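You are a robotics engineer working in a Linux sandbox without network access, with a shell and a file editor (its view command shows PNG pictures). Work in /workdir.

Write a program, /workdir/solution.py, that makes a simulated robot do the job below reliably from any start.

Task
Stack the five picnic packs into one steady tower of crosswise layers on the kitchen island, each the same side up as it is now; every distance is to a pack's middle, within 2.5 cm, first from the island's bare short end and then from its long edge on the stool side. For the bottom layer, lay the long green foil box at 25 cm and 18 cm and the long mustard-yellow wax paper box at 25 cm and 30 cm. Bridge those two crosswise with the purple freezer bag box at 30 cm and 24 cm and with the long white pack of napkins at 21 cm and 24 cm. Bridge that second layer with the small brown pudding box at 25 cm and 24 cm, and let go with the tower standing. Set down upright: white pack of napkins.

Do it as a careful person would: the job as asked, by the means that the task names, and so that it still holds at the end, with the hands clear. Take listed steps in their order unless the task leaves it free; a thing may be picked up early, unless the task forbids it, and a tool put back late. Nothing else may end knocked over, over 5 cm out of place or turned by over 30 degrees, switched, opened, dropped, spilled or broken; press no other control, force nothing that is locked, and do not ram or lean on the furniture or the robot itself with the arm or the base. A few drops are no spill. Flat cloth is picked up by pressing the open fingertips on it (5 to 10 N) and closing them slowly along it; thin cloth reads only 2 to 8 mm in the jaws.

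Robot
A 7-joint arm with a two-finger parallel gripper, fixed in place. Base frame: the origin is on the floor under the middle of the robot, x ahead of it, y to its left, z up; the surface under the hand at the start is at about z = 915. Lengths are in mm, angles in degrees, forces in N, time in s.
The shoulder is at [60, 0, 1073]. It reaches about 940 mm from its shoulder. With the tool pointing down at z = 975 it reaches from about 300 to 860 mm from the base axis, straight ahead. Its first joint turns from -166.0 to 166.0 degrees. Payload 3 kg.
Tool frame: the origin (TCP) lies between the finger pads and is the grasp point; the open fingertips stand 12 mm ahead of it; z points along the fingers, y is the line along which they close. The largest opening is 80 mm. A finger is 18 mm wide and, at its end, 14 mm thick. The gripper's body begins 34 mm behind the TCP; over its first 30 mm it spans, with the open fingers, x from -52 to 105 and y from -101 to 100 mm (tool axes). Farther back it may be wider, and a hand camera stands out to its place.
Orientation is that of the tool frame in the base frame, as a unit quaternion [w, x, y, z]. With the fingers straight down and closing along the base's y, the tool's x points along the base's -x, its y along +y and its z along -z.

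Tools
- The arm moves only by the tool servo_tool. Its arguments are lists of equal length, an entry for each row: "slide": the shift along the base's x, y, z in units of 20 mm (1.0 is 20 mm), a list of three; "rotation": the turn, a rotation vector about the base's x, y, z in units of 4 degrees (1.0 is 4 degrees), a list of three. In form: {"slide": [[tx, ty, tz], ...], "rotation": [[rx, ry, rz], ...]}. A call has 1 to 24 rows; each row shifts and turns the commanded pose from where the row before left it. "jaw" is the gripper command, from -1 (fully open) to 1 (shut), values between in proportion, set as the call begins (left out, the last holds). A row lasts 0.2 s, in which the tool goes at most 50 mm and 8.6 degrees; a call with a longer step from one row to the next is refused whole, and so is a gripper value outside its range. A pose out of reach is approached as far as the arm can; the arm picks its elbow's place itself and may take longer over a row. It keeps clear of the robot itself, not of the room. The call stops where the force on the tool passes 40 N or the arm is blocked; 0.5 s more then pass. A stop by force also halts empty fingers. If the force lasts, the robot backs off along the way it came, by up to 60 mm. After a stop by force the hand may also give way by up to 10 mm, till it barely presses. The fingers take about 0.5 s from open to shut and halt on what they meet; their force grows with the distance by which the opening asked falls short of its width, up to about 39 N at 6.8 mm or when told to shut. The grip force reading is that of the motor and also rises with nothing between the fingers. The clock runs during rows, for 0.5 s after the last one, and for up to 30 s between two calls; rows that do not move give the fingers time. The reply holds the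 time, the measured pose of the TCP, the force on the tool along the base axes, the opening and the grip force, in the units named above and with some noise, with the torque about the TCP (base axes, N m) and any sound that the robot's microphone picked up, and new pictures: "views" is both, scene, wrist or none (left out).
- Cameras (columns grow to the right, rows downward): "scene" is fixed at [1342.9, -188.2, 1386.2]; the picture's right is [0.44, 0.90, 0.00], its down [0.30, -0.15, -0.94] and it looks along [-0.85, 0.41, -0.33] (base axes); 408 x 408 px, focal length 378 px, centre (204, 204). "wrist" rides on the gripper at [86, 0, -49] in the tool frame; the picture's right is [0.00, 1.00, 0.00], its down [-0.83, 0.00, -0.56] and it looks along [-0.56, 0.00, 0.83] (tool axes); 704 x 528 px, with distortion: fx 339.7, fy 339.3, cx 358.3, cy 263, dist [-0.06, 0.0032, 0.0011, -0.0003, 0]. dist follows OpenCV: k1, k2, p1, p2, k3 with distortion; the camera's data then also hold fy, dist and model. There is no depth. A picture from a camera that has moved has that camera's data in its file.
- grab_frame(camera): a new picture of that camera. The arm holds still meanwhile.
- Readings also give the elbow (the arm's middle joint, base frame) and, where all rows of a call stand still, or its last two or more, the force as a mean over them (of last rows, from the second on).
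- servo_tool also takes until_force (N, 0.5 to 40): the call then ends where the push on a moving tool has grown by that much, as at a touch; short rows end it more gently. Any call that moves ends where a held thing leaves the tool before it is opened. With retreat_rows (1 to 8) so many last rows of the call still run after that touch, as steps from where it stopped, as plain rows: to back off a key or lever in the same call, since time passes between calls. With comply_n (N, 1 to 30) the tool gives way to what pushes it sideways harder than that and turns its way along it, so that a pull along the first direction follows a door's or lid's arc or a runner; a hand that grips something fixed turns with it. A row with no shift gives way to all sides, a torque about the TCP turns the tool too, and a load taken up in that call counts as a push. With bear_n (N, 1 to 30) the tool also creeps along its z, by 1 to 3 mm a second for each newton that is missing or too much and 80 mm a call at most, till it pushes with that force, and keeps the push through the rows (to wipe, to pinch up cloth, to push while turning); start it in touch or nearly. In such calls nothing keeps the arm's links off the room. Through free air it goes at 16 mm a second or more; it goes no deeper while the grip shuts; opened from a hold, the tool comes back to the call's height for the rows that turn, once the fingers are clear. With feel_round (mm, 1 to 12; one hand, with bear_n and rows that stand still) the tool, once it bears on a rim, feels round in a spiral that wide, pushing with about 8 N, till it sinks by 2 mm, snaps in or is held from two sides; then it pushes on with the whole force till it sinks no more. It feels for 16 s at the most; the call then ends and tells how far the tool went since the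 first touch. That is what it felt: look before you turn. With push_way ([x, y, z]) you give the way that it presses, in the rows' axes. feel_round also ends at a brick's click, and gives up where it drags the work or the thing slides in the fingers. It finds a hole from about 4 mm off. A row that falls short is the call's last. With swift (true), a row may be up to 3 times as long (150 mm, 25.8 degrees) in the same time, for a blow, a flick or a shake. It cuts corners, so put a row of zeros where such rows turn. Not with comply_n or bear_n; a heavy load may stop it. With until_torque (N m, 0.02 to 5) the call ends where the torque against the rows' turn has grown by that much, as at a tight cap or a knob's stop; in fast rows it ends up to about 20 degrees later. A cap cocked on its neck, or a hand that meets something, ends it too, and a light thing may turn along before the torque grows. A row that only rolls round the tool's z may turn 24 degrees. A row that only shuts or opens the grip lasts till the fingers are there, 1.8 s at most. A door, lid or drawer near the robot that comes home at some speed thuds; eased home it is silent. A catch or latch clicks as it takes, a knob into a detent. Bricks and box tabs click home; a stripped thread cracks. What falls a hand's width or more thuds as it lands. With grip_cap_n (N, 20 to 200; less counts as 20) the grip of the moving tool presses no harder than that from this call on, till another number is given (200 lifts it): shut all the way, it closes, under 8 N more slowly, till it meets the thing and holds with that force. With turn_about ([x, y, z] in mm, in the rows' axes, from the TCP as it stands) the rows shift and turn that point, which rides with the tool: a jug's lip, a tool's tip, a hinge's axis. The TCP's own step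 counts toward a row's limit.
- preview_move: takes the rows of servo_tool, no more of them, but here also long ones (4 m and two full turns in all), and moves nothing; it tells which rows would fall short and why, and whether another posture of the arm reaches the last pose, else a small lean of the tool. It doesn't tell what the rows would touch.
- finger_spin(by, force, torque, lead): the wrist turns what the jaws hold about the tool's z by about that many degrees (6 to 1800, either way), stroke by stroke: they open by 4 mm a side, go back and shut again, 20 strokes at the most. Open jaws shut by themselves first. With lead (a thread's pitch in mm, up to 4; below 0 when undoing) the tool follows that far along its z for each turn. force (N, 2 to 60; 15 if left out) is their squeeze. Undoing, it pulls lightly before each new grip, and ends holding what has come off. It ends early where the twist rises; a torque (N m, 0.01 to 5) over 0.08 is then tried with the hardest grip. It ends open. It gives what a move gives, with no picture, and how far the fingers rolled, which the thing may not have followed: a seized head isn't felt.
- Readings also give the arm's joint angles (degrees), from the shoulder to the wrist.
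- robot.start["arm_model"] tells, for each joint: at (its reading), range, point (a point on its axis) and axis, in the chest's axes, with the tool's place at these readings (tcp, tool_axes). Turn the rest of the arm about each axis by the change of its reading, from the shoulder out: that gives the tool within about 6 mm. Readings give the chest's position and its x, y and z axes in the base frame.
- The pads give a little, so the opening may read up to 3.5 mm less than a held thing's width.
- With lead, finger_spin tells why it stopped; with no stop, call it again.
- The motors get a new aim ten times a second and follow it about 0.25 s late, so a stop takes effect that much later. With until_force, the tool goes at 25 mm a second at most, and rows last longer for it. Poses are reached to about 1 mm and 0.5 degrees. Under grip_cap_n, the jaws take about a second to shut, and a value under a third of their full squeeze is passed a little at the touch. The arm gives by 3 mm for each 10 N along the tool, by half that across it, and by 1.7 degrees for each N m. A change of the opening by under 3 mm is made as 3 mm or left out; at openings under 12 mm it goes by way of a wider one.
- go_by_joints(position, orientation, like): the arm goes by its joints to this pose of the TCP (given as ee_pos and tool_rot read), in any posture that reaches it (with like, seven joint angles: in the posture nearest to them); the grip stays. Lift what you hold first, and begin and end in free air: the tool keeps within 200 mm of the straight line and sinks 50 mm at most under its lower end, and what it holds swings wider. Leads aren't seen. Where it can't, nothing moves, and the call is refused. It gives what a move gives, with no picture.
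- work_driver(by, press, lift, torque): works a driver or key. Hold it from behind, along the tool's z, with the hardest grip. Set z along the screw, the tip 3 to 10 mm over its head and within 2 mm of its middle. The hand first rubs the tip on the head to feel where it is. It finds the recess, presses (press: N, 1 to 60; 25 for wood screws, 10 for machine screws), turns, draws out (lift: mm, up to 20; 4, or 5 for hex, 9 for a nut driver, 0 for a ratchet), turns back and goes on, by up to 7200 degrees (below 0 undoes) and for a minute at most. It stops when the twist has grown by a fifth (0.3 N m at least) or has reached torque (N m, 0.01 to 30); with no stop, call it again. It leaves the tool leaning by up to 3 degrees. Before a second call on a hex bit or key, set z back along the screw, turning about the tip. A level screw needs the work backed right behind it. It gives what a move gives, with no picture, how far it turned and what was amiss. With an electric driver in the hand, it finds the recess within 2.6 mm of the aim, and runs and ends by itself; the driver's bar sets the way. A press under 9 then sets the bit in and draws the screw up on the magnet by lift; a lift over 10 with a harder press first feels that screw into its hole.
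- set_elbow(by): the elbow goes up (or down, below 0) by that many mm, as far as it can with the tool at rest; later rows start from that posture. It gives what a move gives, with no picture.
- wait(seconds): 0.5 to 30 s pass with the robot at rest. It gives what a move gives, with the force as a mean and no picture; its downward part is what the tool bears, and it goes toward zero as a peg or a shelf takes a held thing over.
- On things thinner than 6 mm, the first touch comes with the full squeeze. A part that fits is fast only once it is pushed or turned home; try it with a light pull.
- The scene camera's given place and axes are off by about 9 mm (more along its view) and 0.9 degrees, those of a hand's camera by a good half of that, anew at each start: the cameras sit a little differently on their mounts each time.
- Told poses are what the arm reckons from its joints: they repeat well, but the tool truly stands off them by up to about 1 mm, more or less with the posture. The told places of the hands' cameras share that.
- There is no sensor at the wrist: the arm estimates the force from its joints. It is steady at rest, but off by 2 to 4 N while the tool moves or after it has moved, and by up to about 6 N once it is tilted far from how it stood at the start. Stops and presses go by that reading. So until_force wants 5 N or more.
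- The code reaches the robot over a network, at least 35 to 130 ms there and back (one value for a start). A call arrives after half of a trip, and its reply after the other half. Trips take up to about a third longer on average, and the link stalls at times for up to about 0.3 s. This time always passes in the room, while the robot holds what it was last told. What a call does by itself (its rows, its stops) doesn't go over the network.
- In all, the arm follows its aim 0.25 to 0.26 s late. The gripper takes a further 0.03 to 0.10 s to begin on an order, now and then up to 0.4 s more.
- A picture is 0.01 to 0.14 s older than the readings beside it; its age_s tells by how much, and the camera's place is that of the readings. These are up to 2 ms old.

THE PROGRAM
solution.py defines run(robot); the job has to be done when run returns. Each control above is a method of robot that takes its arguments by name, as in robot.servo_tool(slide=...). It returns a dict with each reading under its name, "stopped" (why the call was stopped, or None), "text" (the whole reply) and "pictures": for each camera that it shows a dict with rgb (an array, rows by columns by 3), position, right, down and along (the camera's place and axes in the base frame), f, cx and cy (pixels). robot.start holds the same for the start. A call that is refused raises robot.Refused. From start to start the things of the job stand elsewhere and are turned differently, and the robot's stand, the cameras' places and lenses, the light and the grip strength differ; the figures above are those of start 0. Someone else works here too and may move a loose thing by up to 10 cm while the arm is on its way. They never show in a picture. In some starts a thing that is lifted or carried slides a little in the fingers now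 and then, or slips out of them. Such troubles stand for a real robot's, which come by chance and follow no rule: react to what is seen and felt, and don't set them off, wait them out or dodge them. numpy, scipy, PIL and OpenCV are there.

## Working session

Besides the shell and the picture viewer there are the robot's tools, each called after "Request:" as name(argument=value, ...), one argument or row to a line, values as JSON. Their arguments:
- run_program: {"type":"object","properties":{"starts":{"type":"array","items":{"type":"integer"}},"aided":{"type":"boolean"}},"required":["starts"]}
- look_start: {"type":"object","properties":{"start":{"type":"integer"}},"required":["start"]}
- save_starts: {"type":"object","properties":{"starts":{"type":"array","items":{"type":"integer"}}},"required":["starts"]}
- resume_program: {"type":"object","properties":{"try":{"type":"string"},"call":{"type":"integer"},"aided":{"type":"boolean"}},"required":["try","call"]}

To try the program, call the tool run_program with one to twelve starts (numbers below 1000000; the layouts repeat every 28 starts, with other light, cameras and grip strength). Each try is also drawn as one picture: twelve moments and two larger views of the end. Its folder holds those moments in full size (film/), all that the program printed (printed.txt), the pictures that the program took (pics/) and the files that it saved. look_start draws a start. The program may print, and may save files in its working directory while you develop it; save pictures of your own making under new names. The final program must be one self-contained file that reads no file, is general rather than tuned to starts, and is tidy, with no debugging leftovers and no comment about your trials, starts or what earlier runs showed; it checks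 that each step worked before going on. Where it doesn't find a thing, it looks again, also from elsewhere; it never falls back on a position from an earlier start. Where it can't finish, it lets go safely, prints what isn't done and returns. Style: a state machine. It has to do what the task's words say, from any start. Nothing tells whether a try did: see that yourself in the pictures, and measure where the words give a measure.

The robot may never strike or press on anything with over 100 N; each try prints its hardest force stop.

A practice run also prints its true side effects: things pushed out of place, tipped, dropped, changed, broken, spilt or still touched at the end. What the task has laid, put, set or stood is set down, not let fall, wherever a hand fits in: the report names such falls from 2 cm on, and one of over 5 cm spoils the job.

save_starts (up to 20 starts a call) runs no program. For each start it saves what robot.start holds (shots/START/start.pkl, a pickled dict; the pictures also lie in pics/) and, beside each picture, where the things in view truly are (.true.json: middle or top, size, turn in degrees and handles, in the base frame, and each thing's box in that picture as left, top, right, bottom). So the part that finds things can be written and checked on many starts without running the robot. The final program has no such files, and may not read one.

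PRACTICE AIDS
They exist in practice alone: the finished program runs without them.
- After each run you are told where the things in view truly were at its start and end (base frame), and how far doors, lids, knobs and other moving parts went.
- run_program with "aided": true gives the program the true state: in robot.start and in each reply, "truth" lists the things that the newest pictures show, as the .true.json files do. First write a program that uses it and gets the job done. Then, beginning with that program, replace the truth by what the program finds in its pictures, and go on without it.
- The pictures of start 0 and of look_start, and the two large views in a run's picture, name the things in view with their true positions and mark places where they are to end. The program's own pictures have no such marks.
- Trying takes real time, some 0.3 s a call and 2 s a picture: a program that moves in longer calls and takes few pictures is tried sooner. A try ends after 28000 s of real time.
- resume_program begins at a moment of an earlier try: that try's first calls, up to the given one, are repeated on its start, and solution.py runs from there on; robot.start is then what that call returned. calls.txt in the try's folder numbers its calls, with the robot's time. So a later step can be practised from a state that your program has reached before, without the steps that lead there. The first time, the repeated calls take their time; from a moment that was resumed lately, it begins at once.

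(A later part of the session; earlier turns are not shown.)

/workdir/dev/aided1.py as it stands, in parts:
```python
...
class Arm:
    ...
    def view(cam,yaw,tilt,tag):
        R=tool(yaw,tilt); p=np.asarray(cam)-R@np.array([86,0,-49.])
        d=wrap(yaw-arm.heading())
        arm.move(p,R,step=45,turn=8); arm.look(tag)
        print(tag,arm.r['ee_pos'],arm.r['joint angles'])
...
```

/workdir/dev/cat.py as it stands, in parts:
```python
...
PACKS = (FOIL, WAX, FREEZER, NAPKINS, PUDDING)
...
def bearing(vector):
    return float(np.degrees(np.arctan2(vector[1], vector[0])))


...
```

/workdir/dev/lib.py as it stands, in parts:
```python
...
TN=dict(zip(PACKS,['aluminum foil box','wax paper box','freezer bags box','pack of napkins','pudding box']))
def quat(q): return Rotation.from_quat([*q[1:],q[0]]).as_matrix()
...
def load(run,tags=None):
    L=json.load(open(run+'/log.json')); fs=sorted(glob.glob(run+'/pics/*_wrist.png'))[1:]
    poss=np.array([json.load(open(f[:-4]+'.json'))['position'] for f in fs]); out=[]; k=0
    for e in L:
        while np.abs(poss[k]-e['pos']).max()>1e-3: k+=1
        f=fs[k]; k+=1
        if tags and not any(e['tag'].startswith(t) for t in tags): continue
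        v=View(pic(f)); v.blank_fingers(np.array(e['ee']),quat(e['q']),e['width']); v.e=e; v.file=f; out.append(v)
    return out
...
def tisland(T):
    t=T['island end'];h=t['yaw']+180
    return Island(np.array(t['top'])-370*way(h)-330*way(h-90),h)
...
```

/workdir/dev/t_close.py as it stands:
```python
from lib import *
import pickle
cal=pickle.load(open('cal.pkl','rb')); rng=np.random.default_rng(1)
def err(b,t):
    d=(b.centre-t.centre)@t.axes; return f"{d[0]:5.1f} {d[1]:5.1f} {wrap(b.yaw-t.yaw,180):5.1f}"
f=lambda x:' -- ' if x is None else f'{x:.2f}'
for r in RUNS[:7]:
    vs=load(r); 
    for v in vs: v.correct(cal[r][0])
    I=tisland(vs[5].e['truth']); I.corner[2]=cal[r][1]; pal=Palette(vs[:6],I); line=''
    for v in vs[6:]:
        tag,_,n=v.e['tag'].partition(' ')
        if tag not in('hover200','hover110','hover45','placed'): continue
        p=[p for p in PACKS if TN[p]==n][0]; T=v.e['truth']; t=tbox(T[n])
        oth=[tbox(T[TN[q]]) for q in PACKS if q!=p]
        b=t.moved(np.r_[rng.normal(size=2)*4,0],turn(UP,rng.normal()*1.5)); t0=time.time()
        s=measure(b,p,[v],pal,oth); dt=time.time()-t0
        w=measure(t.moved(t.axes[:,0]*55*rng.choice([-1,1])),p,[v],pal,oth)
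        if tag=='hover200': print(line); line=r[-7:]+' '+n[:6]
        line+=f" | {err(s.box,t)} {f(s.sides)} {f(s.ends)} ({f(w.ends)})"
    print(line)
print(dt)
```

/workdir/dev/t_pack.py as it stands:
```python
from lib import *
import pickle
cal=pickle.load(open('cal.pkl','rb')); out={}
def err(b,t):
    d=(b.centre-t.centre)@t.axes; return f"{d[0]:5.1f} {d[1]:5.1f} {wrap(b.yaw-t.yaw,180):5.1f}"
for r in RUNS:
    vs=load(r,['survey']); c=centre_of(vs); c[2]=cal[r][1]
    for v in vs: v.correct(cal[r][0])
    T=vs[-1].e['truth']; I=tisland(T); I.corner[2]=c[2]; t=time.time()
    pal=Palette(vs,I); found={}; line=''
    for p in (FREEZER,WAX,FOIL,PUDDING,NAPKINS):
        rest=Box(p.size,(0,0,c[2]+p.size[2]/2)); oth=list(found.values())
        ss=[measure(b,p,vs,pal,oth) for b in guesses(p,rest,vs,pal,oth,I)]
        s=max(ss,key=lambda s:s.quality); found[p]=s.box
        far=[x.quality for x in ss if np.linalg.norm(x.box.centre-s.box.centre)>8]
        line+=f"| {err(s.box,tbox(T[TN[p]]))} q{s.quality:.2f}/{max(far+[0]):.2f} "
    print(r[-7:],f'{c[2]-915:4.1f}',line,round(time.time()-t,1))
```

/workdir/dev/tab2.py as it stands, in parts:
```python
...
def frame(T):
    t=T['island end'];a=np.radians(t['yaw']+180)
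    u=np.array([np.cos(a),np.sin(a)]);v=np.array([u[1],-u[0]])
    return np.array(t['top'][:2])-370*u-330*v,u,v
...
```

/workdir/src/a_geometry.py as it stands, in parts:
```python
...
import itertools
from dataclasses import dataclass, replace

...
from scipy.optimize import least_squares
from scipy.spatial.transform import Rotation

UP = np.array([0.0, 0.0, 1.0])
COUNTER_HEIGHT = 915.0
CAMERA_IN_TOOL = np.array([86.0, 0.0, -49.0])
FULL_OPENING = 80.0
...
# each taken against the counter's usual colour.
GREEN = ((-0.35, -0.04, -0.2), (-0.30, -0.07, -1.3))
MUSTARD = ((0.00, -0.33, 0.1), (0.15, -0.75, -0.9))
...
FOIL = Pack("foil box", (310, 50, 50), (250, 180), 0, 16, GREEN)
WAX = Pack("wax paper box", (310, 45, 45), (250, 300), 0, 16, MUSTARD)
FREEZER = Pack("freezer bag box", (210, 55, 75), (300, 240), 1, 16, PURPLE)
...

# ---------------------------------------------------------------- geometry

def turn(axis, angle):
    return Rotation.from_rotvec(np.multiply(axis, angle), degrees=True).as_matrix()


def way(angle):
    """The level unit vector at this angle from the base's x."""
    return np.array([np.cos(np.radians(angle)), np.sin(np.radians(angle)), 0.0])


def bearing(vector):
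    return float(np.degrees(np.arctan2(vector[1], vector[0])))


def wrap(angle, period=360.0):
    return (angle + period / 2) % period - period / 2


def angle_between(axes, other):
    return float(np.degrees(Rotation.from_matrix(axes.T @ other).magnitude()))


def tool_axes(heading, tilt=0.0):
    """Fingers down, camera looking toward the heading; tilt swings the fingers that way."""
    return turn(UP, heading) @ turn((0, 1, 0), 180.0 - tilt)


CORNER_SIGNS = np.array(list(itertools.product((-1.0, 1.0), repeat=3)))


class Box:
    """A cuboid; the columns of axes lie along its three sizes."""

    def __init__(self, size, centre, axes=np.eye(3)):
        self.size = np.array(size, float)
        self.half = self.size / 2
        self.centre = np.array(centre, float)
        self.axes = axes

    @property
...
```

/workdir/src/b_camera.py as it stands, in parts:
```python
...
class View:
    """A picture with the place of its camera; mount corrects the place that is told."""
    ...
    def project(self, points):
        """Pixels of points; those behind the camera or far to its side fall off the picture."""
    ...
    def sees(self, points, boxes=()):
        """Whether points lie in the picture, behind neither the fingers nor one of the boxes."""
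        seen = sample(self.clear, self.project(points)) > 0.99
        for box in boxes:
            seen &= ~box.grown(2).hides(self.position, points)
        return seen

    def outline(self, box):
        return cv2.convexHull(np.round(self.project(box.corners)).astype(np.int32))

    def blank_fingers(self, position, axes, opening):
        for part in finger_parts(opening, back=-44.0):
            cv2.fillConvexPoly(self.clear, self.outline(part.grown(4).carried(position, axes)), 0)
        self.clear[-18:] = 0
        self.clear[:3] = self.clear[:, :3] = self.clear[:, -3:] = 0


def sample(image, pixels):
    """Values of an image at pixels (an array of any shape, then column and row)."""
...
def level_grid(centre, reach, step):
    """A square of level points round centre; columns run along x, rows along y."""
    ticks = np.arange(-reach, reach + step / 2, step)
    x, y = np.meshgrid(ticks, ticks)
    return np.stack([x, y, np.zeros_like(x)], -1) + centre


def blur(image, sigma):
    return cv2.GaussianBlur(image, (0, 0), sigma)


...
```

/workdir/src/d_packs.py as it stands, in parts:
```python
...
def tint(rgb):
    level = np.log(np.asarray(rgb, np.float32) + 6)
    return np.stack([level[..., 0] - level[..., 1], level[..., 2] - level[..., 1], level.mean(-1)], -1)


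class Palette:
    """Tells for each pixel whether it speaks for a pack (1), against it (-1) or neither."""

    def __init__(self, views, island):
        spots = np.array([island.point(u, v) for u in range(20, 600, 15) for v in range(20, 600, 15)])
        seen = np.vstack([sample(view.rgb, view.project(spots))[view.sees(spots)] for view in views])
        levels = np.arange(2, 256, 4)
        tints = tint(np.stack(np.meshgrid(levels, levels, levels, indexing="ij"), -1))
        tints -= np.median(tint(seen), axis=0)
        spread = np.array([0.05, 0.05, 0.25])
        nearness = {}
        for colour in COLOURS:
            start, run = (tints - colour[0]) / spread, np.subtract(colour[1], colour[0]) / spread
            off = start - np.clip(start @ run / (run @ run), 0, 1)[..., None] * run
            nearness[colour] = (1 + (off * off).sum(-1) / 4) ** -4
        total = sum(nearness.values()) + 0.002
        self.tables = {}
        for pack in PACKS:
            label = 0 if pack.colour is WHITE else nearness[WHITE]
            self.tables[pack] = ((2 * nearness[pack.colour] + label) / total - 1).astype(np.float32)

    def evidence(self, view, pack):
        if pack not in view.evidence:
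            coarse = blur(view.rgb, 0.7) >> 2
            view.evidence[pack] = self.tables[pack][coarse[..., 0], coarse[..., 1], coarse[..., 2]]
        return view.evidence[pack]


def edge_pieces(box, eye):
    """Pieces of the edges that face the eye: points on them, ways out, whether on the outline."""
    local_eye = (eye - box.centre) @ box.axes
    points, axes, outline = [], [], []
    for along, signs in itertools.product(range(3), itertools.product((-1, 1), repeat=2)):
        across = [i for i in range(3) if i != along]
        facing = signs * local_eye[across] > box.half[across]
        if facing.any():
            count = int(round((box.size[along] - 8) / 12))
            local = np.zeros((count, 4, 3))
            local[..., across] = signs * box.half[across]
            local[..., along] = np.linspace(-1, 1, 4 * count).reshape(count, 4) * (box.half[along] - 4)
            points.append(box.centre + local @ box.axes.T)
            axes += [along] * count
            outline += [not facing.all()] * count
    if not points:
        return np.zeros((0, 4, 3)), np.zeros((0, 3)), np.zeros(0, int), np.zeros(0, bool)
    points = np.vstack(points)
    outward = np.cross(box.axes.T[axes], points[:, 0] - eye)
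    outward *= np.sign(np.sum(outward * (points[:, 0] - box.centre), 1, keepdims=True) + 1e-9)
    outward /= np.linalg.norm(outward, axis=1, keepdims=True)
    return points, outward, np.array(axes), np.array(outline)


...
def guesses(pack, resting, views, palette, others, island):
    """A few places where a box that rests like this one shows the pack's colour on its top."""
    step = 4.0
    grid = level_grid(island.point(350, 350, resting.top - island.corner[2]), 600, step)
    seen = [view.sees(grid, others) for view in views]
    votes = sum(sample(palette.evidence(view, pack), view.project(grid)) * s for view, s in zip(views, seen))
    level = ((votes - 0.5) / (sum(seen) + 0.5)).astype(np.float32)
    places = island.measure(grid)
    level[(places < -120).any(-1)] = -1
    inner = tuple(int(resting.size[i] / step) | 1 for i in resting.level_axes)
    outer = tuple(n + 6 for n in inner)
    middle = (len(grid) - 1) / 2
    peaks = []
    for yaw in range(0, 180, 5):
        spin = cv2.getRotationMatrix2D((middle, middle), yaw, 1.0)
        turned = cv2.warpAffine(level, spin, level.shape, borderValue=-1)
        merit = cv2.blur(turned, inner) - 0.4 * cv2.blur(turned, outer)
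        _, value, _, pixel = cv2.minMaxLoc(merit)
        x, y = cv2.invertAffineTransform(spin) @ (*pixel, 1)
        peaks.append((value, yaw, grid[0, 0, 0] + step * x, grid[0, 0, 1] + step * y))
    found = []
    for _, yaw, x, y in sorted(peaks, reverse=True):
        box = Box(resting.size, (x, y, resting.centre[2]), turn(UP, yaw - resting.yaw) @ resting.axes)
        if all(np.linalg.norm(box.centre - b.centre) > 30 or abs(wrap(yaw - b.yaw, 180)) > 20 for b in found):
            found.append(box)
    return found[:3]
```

View /workdir/dev/m.png

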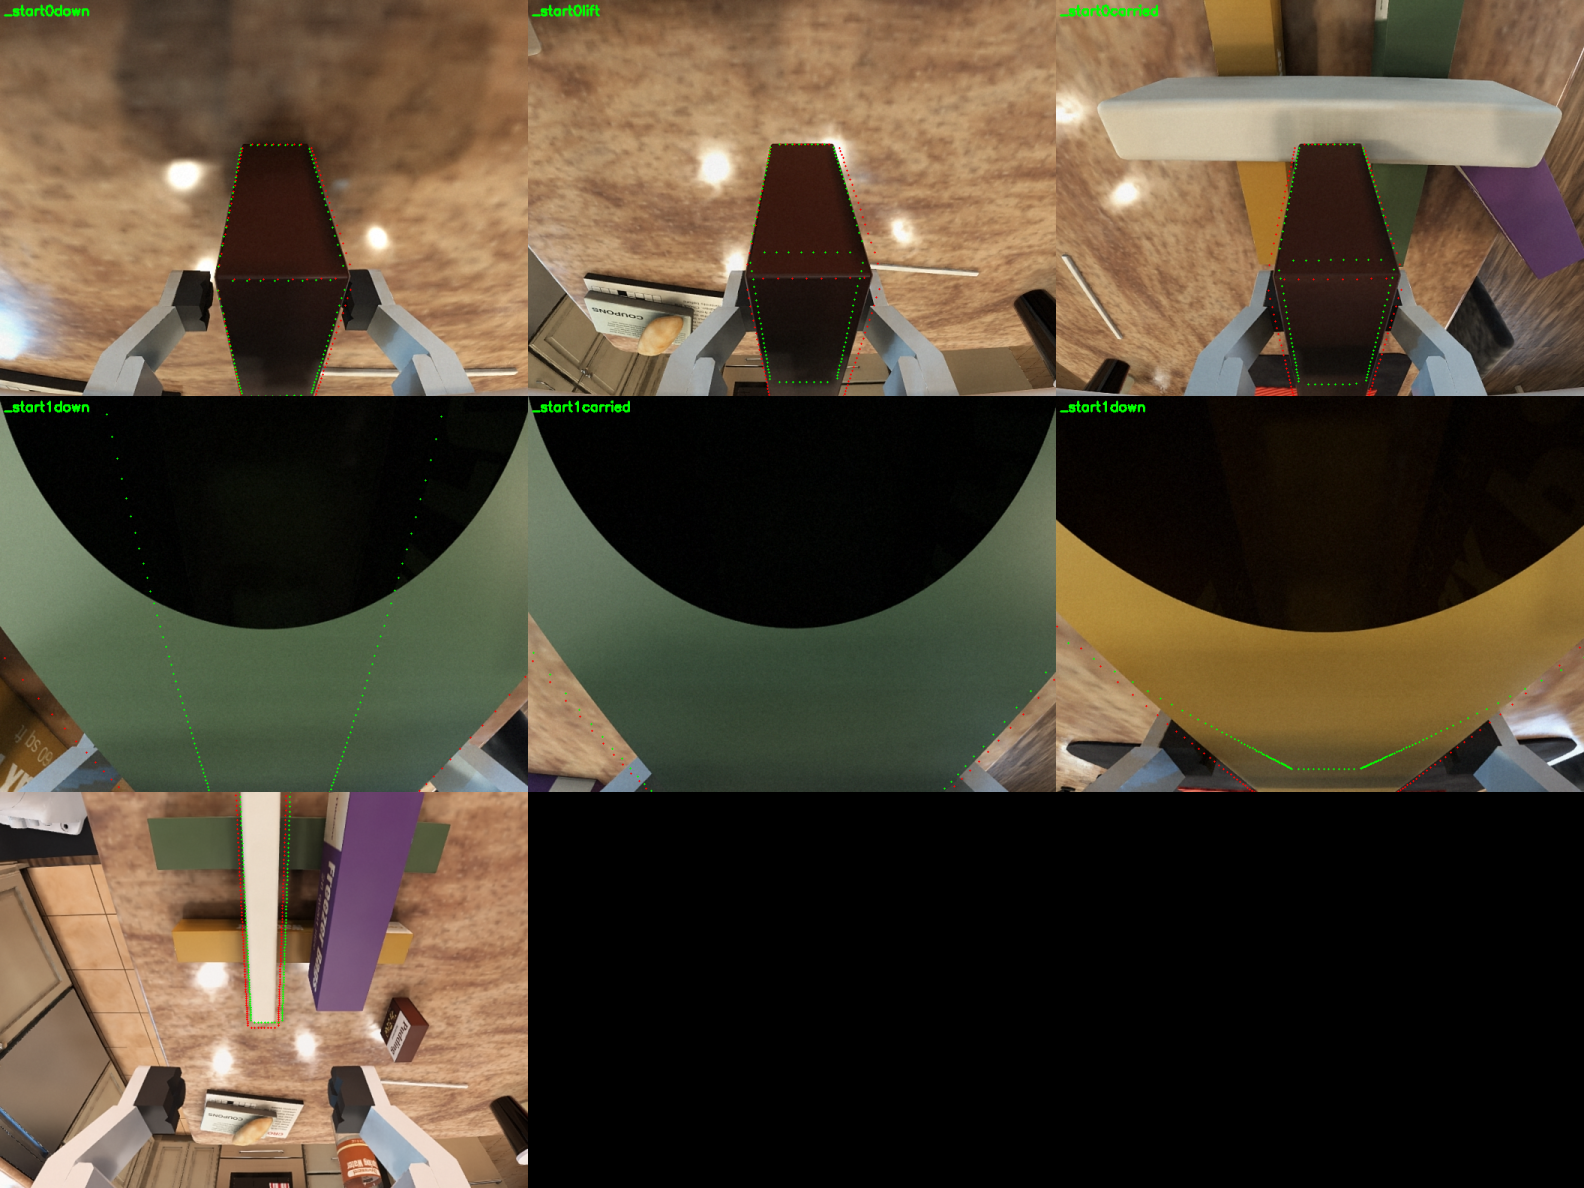

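```bash
cd /workdir/dev && python - <<'EOF'
from lib import *
import pickle
out=[]
for s in range(28):
    st=pickle.load(open(f'../shots/{s}/start.pkl','rb'))
    T={}
    for f in glob.glob(f'../shots/{s}/**/*.true.json',recursive=True):
        j=json.load(open(f)); 
        for t in (j if isinstance(j,list) else j.get('things',j)): T[t['name']]=t
    c=np.mean([T[TN[p]]['centre'] for p in PACKS if TN[p] in T],0)
    e=np.array(st['ee_pos']); R=quat(st['tool_rot'])
    out.append((s,round(bearing(c-(60,0,0))),round(bearing(e-(60,0,0))),round(bearing(-R[:,0])),int(e[2]),sum(TN[p] in T for p in PACKS),round(tisland(T).heading) if 'island end' in T else None))
for o in out: print(o,end=' ')
print(); print(st.keys()); print(T.keys())
EOF
cat ../runs/008_start43/printed.txt | head -40; cat ../runs/008_start5/printed.txt | head -24
```

```text
(0, 21, -5, 0, 1298, 5, 45) (1, 25, 69, 0, 1248, 5, 45) (2, 18, -1, 0, 1300, 5, 45) (3, 23, -15, 0, 1326, 5, 45) (4, 21, -7, 0, 1267, 5, 45) (5, 20, 44, 0, 1271, 5, 45) (6, 69, 111, 0, 1264, 5, 90) (7, 22, 70, 0, 1314, 5, 45) (8, 19, -9, 0, 1308, 5, 45) (9, 26, 67, 0, 1257, 5, 45) (10, 64, 72, 0, 1249, 5, 90) (11, 20, 33, 0, 1316, 5, 45) (12, 70, 39, 0, 1230, 5, 90) (13, 68, 38, 0, 1257, 5, 90) (14, 17, 13, 0, 1314, 5, 45) (15, -28, -48, 0, 1244, 5, 0) (16, 22, 56, 0, 1260, 5, 45) (17, 19, -11, 0, 1267, 5, 45) (18, 21, 13, 0, 1227, 5, 45) (19, 22, -4, 0, 1287, 5, 45) (20, -28, -16, 0, 1219, 5, 0) (21, 23, 64, 0, 1299, 5, 45) (22, 18, -28, 0, 1231, 5, 45) (23, 21, 66, 0, 1305, 5, 45) (24, 21, 70, 0, 1308, 5, 45) (25, 26, 74, 0, 1268, 5, 45) (26, 20, 71, 0, 1288, 5, 45) (27, 22, 43, 0, 1283, 5, 45) 
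dict_keys(['stopped', 'text', 'time_s', 'ee_pos', 'tool_rot', 'contact_force', 'moment', 'gripper_width', 'grasp_force', 'joint angles', 'elbow', 'chest position', 'chest axes', 'pictures', 'arm_model'])
dict_keys(['aluminum foil box', 'island end', 'wax paper box', 'freezer bags box', 'pack of napkins', 'pudding box'])
pack of napkins
{} [(3, 35.5, 10.6), (3, 35.3, 12.8), (3.5, 35.3, 13.9), (3.5, 35.3, 14.3), (4, 35.3, 18.0), (4, 35.3, 17.2), (0.5, 35.8, 2.6), (1, 35.8, 3.6), (3, 35.5, 10.9)]
{'grip_cap_n': 20} [(3, 35.5, 9.9), (3, 35.5, 10.2), (3.5, 35.3, 13.8), (3.5, 35.3, 14.1), (4, 35.3, 17.1), (4, 35.3, 17.6), (0.5, 35.8, 2.2), (1, 35.8, 3.3), (3, 35.3, 12.1)]
aluminum foil box
{} [(3, 49.4, 10.1), (3, 49.4, 10.5), (3.5, 49.2, 13.7), (3.5, 49.2, 13.4), (4, 49.2, 16.5), (4, 49.2, 17.6), (0.5, 51.1, 0.1), (1, 49.7, 5.0), (3, 49.2, 12.4)]
pack of napkins
{} [(3, 35.4, 7.4), (3, 35.4, 8.7), (3.5, 35.4, 7.9), (3.5, 35.4, 9.1), (4, 35.4, 11.3), (4, 35.4, 11.2), (0.5, 36.0, 2.0), (1, 35.7, 2.4), (3, 35.4, 7.6)]
{'grip_cap_n': 20} [(3, 35.4, 7.7), (3, 35.4, 7.7), (3.5, 35.4, 10.1), (3.5, 35.4, 9.6), (4, 35.4, 13.1), (4, 35.4, 12.1), (0.5, 36.0, 2.1), (1, 35.7, 2.9), (3, 35.4, 8.3)]
aluminum foil box
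{} [(3, 49.3, 7.2), (3, 49.6, 7.3), (3.5, 49.3, 10.2), (3.5, 49.3, 9.6), (4, 49.3, 12.6), (4, 49.3, 12.8), (0.5, 49.9, 2.0), (1, 49.6, 3.1), (3, 49.3, 7.6)]
```

```bash
cd /workdir/dev && python - <<'EOF'
from lib import *
import pickle
for s in (0,6,15,33):
    st=pickle.load(open(f'../shots/{s}/start.pkl','rb'))
    print(s,st['chest position'],st['chest axes'])
    if s in(0,6): print(st['arm_model'])
print(st['pictures']['scene'].keys())
EOF
grep -h "q=" ../runs/006_start10/printed.txt | sed -n '1,60p' | cut -c1-60,120-220 | awk 'NR%6==0'
```

```text
0 [-0.1, 0.2, 1073.1] [[1.0, 0.0, 0.0], [0.0, 1.0, 0.0], [0.0, 0.0, 1.0]]
{'at': [-2.81, -12.9, -2.22, 99.36, -0.5, 93.53, -5.01], 'range': [[-164.0, 164.0], [-99.0, 99.0], [-164.0, 164.0], [6.0, 174.0], [-164.0, 164.0], [-33.0, 179.0], [-209.0, 119.0]], 'point': [[60.0, 0.0, 0.0], [60.0, 0.0, 0.0], [-10.4, 3.5, 308.0], [69.7, -3.7, 326.4], [446.4, -37.4, 432.4], [446.4, -37.4, 432.4], [534.0, -45.1, 325.4]], 'axis': [[0.0, 0.0, 1.0], [0.0491, 0.9988, 0.0], [-0.2229, 0.011, 0.9748], [0.0867, 0.9962, 0.0086], [0.9943, -0.0871, 0.0614], [0.0873, 0.9962, -0.0001], [-0.0001, -0.0001, -1.0]], 'slides': [False, False, False, False, False, False, False], 'tcp': [534.0, -45.1, 225.4], 'tool_axes': [[-1.0, 0.0, 0.0001], [0.0, 1.0, -0.0001], [-0.0001, -0.0001, -1.0]]}
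6 [0.1, -0.1, 1073.1] [[1.0, 0.0, 0.0], [0.0, 1.0, 0.0], [0.0, 0.0, 1.0]]
{'at': [67.16, -12.45, 38.79, 100.61, 7.75, 89.13, 105.09], 'range': [[-164.0, 164.0], [-99.0, 99.0], [-164.0, 164.0], [6.0, 174.0], [-164.0, 164.0], [-33.0, 179.0], [-209.0, 119.0]], 'point': [[60.0, 0.0, 0.0], [60.0, 0.0, 0.0], [33.5, -62.8, 308.6], [10.3, 15.1, 322.4], [-101.2, 384.0, 398.6], [-101.2, 384.0, 398.6], [-124.2, 469.0, 291.6]], 'axis': [[0.0, 0.0, 1.0], [-0.9216, 0.3882, 0.0], [-0.0837, -0.1987, 0.9765], [-0.9558, -0.2611, -0.1351], [-0.2616, 0.9651, -0.0146], [-0.9652, -0.2616, -0.0003], [0.0001, 0.0006, -1.0]], 'slides': [False, False, False, False, False, False, False], 'tcp': [-124.2, 469.0, 191.6], 'tool_axes': [[-1.0, -0.0013, -0.0001], [-0.0013, 1.0, 0.0006], [0.0001, 0.0006, -1.0]]}
15 [0.0, -0.0, 1073.2] [[1.0, 0.0, 0.0], [0.0, 1.0, 0.0], [0.0, 0.0, 1.0]]
33 [-0.0, 0.0, 1073.1] [[1.0, 0.0002, 0.0], [-0.0002, 1.0, 0.0], [0.0, 0.0, 1.0]]
dict_keys(['position', 'right', 'down', 'along', 'f', 'cx', 'cy', 'age_s', 'rgb'])
lift       t=38.6 ee=[113.6, 644.9, 969.9] F=[0.1, -1.0, -2. 102.8, 1.9, 54.3, -6.0] obj=[114.0, 645.0, 965.0] yaw=-90.0 tilt=0 loc=[-0.1 -0.4  4.9]
hover200   t=58.3 ee=[267.5, 734.7, 1144.9] F=[0.2, 0.7, -1.45.0, 7.5, 87.0, -18.1] obj=[278.0, 732.0, 937.0] yaw=-90.0 tilt=0 loc=[ 21.8  -9.6 206.8]
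top        t=74.1 ee=[198.2, 712.2, 964.6] F=[0.8, -0.5, -2.79.5, 5.8, 63.1, -13.6] obj=[198.0, 712.0, 962.0] yaw=-90.0 tilt=0 loc=[0.2 0.2 2.6]
hover110   t=96.8 ee=[429.9, 620.2, 1080.0] F=[-0.9, 0.8, -1, 69.9, 10.1, 77.5, 54.4] obj=[430.0, 620.0, 952.0] yaw=0.0 tilt=0 loc=[  0.4   0.1 128. ]
carried    t=114.2 ee=[159.6, 439.9, 1064.8] F=[0.9, 1.1, -1.6, 137.3, -4.2, 58.8, 80.3] obj=[160.0, 440.0, 1048.0] yaw=0.0 tilt=0 loc=[-0.3  0.1 16.8]
hover45    t=134.9 ee=[507.8, 443.5, 1015.1] F=[-1.1, -0.8, .4, 104.3, 13.2, 59.4, -54.0] obj=[508.0, 444.0, 952.0] yaw=-90.0 tilt=0 loc=[-0.2 -0.1 63.1]
touch      t=157.9 ee=[159.5, 350.3, 1019.9] F=[0.5, -1.3, 34, 155.2, -13.5, 54.9, -95.2] obj=[159.0, 350.0, 1002.0] yaw=0.0 tilt=1 loc=[-0.5  0.2 17.9]
down       t=179.3 ee=[335.2, 450.8, 1132.3] F=[0.0, -1.1, 14.6, 112.4, -65.9, 103.5, -208.9] obj=[413.0, 507.0, 951.0] yaw=0.0 tilt=0 loc=[-14.1  87.2 185.1]
down       t=195.0 ee=[334.1, 448.6, 1124.5] F=[-0.5, -0.7, 63.8, 114.2, -68.5, 104.4, -208.8] obj=[413.0, 507.0, 951.0] yaw=0.0 tilt=0 loc=[-15.6  87.4 178.5]
down       t=210.1 ee=[332.3, 447.1, 1117.0] F=[-0.7, -0.1, -63.6, 115.8, -70.2, 104.7, -208.5] obj=[413.0, 507.0, 951.0] yaw=0.0 tilt=0 loc=[-16.8  88.6 171.8]
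```

```bash
cd /workdir && python - <<'EOF'
s=open('src/a_geometry.py').read()
a=s.index("# ---------------------------------------------------------------- geometry")
head=s[:a].replace("from dataclasses import dataclass, replace","from dataclasses import dataclass").replace(
"from scipy.spatial.transform import Rotation","from scipy.spatial import ConvexHull\nfrom scipy.spatial.transform import Rotation, Slerp").replace(
"COUNTER_HEIGHT = 915.0\n","SHOULDER = np.array([60.0, 0.0, 1073.0])\nCOUNTER_HEIGHT = 915.0\n").replace(
"GREEN = ((","USUAL_STONE = (0.24, -0.24, 4.9)\nGREEN = ((")
s=head+'''# ---------------------------------------------------------------- geometry
# Vectors, axes, poses and boxes may carry leading dimensions, to treat many at once.

def turn(axis, angle):
    return Rotation.from_rotvec(np.multiply.outer(angle, axis), degrees=True).as_matrix()


def way(angle):
    """The level unit vector at this angle from the base's x."""
    angle = np.radians(angle)
    return np.stack([np.cos(angle), np.sin(angle), np.zeros_like(angle)], -1)


def bearing(vector):
    return np.degrees(np.arctan2(vector[..., 1], vector[..., 0]))


def azimuth(point):
    return bearing(point - SHOULDER)


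def wrap(angle, period=360.0):
    return (angle + period / 2) % period - period / 2


def apply(axes, vector):
    return (axes @ vector[..., None])[..., 0]


def inverse(axes):
    return np.swapaxes(axes, -1, -2)


def tool_axes(heading, tilt=0.0):
    """Fingers down, camera looking toward the heading; tilt swings the fingers that way."""
    return turn(UP, heading) @ turn((0, 1, 0), 180.0 - tilt)


@dataclass
class Pose:
    position: np.ndarray
    axes: np.ndarray

    def __getitem__(self, index):
        return Pose(self.position[index], self.axes[index])

    def shifted(self, shift):
        return Pose(self.position + shift, self.axes)

    def backed(self, distance):
        return self.shifted(-distance * self.axes[..., 2])

    @property
    def twist(self):
        """How far the hand is turned from facing away from the shoulder."""
        return wrap(bearing(self.axes[..., 1]) - 90 - azimuth(self.position) - 30) + 30

    @property
    def in_reach(self):
        fingers = self.axes[..., 2]
        wrist = self.position - 207 * fingers - SHOULDER
        along = (wrist * fingers).sum(-1)
        aside = np.linalg.norm(wrist - along[..., None] * fingers, axis=-1)
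        radius = np.linalg.norm((self.position - SHOULDER)[..., :2], axis=-1)
        return (np.hypot(along, aside - 88) < 710) & (radius > 270) & (abs(self.twist - 30) < 125)


CORNER_SIGNS = np.array(list(itertools.product((-1.0, 1.0), repeat=3)))


class Box:
    """A cuboid; the columns of axes lie along its three sizes."""

    def __init__(self, size, centre, axes=np.eye(3)):
        self.size = np.array(size, float)
        self.half = self.size / 2
        self.centre = np.array(centre, float)
        self.axes = axes

    @property
    def corners(self):
        return self.centre[..., None, :] + (CORNER_SIGNS * self.half) @ inverse(self.axes)

    @property
    def top(self):
        return self.centre[..., 2] + np.abs(self.axes[..., 2, :]) @ self.half

    @property
    def bottom(self):
        return 2 * self.centre[..., 2] - self.top

    @property
    def vertical(self):
        """Which of its axes is nearest to the vertical."""
        return int(np.argmax(np.abs(self.axes[2])))

    @property
    def level_axes(self):
        """Its two other axes, the longer first."""
        return sorted((i for i in range(3) if i != self.vertical), key=lambda i: -self.size[i])

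    @property
    def yaw(self):
        return float(bearing(self.axes[:, self.level_axes[0]]))

    @property
    def upright(self):
        return self.axes[2, 2] > 0.75

    @property
    def column(self):
        """All the room above and below it."""
        axes = turn(UP, self.yaw)
        return Box(np.abs(axes.T @ self.axes) @ self.size + 2000 * UP, self.centre, axes)

    def moved(self, shift=0.0, rotation=np.eye(3)):
        return Box(self.size, self.centre + shift, rotation @ self.axes)

    def grown(self, margin):
        return Box(self.size + 2 * margin, self.centre, self.axes)

    def carried(self, pose):
        """This box, given in the frame of the pose."""
        return Box(self.size, pose.position + apply(pose.axes, self.centre), pose.axes @ self.axes)

    def holder(self, grasp):
        """Where the tool is when it has this pose in the box's frame."""
        return Pose(self.centre + apply(self.axes, grasp.position), self.axes @ grasp.axes)

    def gap(self, other):
        """The clear distance to another box, at least; below zero where they overlap."""
        apart, overlap = other.centre - self.centre, np.abs(inverse(self.axes) @ other.axes)
        mine = np.abs(apply(inverse(self.axes), apart)) - self.half - overlap @ other.half
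        theirs = np.abs(apply(inverse(other.axes), apart)) - other.half - self.half @ overlap
        return np.maximum(mine.max(-1), theirs.max(-1))

    def hides(self, eye, points):
        """For each point, whether this box stands between it and the eye."""
        start = (eye - self.centre) @ self.axes
        run = (points - eye) @ self.axes + 1e-9
        low, high = (-self.half - start) / run, (self.half - start) / run
        enter, leave = np.minimum(low, high).max(-1), np.maximum(low, high).min(-1)
        return (enter < leave) & (leave > 0) & (enter < 1)


def block(x, y, z):
    spans = np.sort([x, y, z], axis=1)
    return Box(spans[:, 1] - spans[:, 0], spans.mean(1))


def finger_parts(opening):
    """The fingers as boxes in the tool frame."""
    inner = opening / 2
    return [block((-breadth, breadth), (side * inner, side * (inner + thickness)), (-44, tip))
            for side in (1, -1) for breadth, thickness, tip in ((9, 14, 12), (11, 21, -4), (11, 28, -16))]


# Palm, camera, plug and wrist in the tool frame, each drawn out toward the arm.
HAND_PARTS = [block((-26, 26), (-102, 102), (-200, -34)),
              block((-34, 34), (-102, 102), (-200, -52)),
              block((0, 107), (-20, 20), (-200, -39)),
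              block((-54, 0), (-24, 24), (-200, -38)),
              block((-70, 70), (-102, 102), (-200, -95))]


@dataclass
class Island:
    """The counter: its corner at the short end and the stool side, and the way it runs."""
    corner: np.ndarray
    heading: float

    @property
    def height(self):
        return self.corner[2]

    def point(self, from_end, from_side, height=0.0):
        return (self.corner + from_end * way(self.heading)
                + from_side * way(self.heading - 90) + height * UP)

    def measure(self, points):
        """Distances from the short end and from the stool side."""
        return (points - self.corner) @ np.column_stack([way(self.heading), way(self.heading - 90)])

    def goal(self, pack):
        """The pack in the tower, whose upper layers slope down from the foil to the wax paper."""
        axes = turn(UP, self.heading + 90 * (pack.layer % 2))
        height = pack.size[2] / 2
        if pack.layer:
            high, low = (base.goal[1] + base.size[1] / 2 for base in (FOIL, WAX))
            slope = (FOIL.size[2] - WAX.size[2]) / (low - high)
            height += FOIL.size[2] - slope * (pack.goal[1] - high) + (pack.layer - 1) * FREEZER.size[2]
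            axes = turn(way(self.heading), np.degrees(slope)) @ axes
        return Box(pack.size, self.point(*pack.goal, height), axes)
'''
open('src/a_geometry.py','w').write(s)

s=open('src/b_camera.py').read()
s=s.replace("""    def blank_fingers(self, position, axes, opening):
        for part in finger_parts(opening, back=-44.0):
            cv2.fillConvexPoly(self.clear, self.outline(part.grown(4).carried(position, axes)), 0)""","""    def blank_fingers(self, tool, opening):
        for part in finger_parts(opening):
            cv2.fillConvexPoly(self.clear, self.outline(part.grown(4).carried(tool)), 0)""")
open('src/b_camera.py','w').write(s)

s=open('src/d_packs.py').read()
s=s.replace('''class Palette:
    """Tells for each pixel whether it speaks for a pack (1), against it (-1) or neither."""

    def __init__(self, views, island):
        spots = np.array([island.point(u, v) for u in range(20, 600, 15) for v in range(20, 600, 15)])
        seen = np.vstack([sample(view.rgb, view.project(spots))[view.sees(spots)] for view in views])
''','''def stone_tint(views, island):
    spots = np.array([island.point(u, v) for u in range(20, 600, 15) for v in range(20, 600, 15)])
    seen = np.vstack([sample(view.rgb, view.project(spots))[view.sees(spots)] for view in views])
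    return np.median(tint(seen), axis=0)


class Palette:
    """Tells for each pixel whether it speaks for a pack (1), against it (-1) or neither."""

    def __init__(self, stone):
''').replace("""        tints = tint(np.stack(np.meshgrid(levels, levels, levels, indexing="ij"), -1))
        tints -= np.median(tint(seen), axis=0)
""","""        tints = tint(np.stack(np.meshgrid(levels, levels, levels, indexing="ij"), -1)) - stone
""")
s=s.replace('''def edge_pieces(''','''def work_direction(views):
    """The azimuth at which purple and mustard show close together, or None."""
    palette = Palette(USUAL_STONE)
    grid = level_grid(np.array([0.0, 0.0, COUNTER_HEIGHT + 45]), 1000, 5.0)
    radius = np.linalg.norm(grid[..., :2], axis=-1)
    near = (radius > 300) & (radius < 1000)
    spots = []
    for pack in (FREEZER, WAX):
        shown = sum(np.maximum(sample(palette.evidence(view, pack), view.project(grid)), 0)
                    * view.sees(grid) for view in views)
        _, strength, _, (col, row) = cv2.minMaxLoc(blur(shown * near, 6))
        if strength > 0.15:
            spots.append(grid[row, col])
            near &= np.linalg.norm(grid - spots[-1], axis=-1) < 450
    return float(azimuth(np.mean(spots, axis=0))) if spots else None


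def edge_pieces(''')
s=s.replace("island.corner[2]","island.height")
open('src/d_packs.py','w').write(s)
s=open('dev/lib.py').read()
s=s.replace("v.blank_fingers(np.array(e['ee']),quat(e['q']),e['width'])","v.blank_fingers(Pose(np.array(e['ee']),quat(e['q'])),e['width'])")
open('dev/lib.py','w').write(s)
EOF
cd dev && sed -i 's/Palette(vs,I)/Palette(stone_tint(vs,I))/; s/Palette(vs\[:6\],I)/Palette(stone_tint(vs[:6],I))/' t_pack.py t_close.py && cat > t_dir.py <<'EOF'
from lib import *
import pickle
def truth(s):
    T={}
    for f in glob.glob(f'/workdir/shots/{s}/**/*.true.json',recursive=True):
        j=json.load(open(f))
        for t in (j if isinstance(j,list) else j.get('things',j)): T[t['name']]=t
    return T
if __name__=='__main__':
  for s in range(40):
    st=pickle.load(open(f'../shots/{s}/start.pkl','rb')); T=truth(s)
    c=np.mean([T[TN[p]]['centre'] for p in PACKS if TN[p] in T],0)
    d=work_direction([View(p) for p in st['pictures'].values()])
    print(s,None if d is None else round(d-azimuth(c)),end=' | ')
EOF
python t_dir.py
```

```text
0 1 | 1 4 | 2 6 | 3 2 | 4 0 | 5 0 | 6 1 | 7 3 | 8 4 | 9 4 | 10 3 | 11 6 | 12 0 | 13 -2 | 14 4 | 15 2 | 16 3 | 17 4 | 18 1 | 19 5 | 20 3 | 21 2 | 22 4 | 23 2 | 24 -1 | 25 3 | 26 2 | 27 1 | 28 3 | 29 6 | 30 2 | 31 1 | 32 4 | 33 3 | 34 -3 | 35 3 | 36 3 | 37 0 | 38 1 | 39 6 | 
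```

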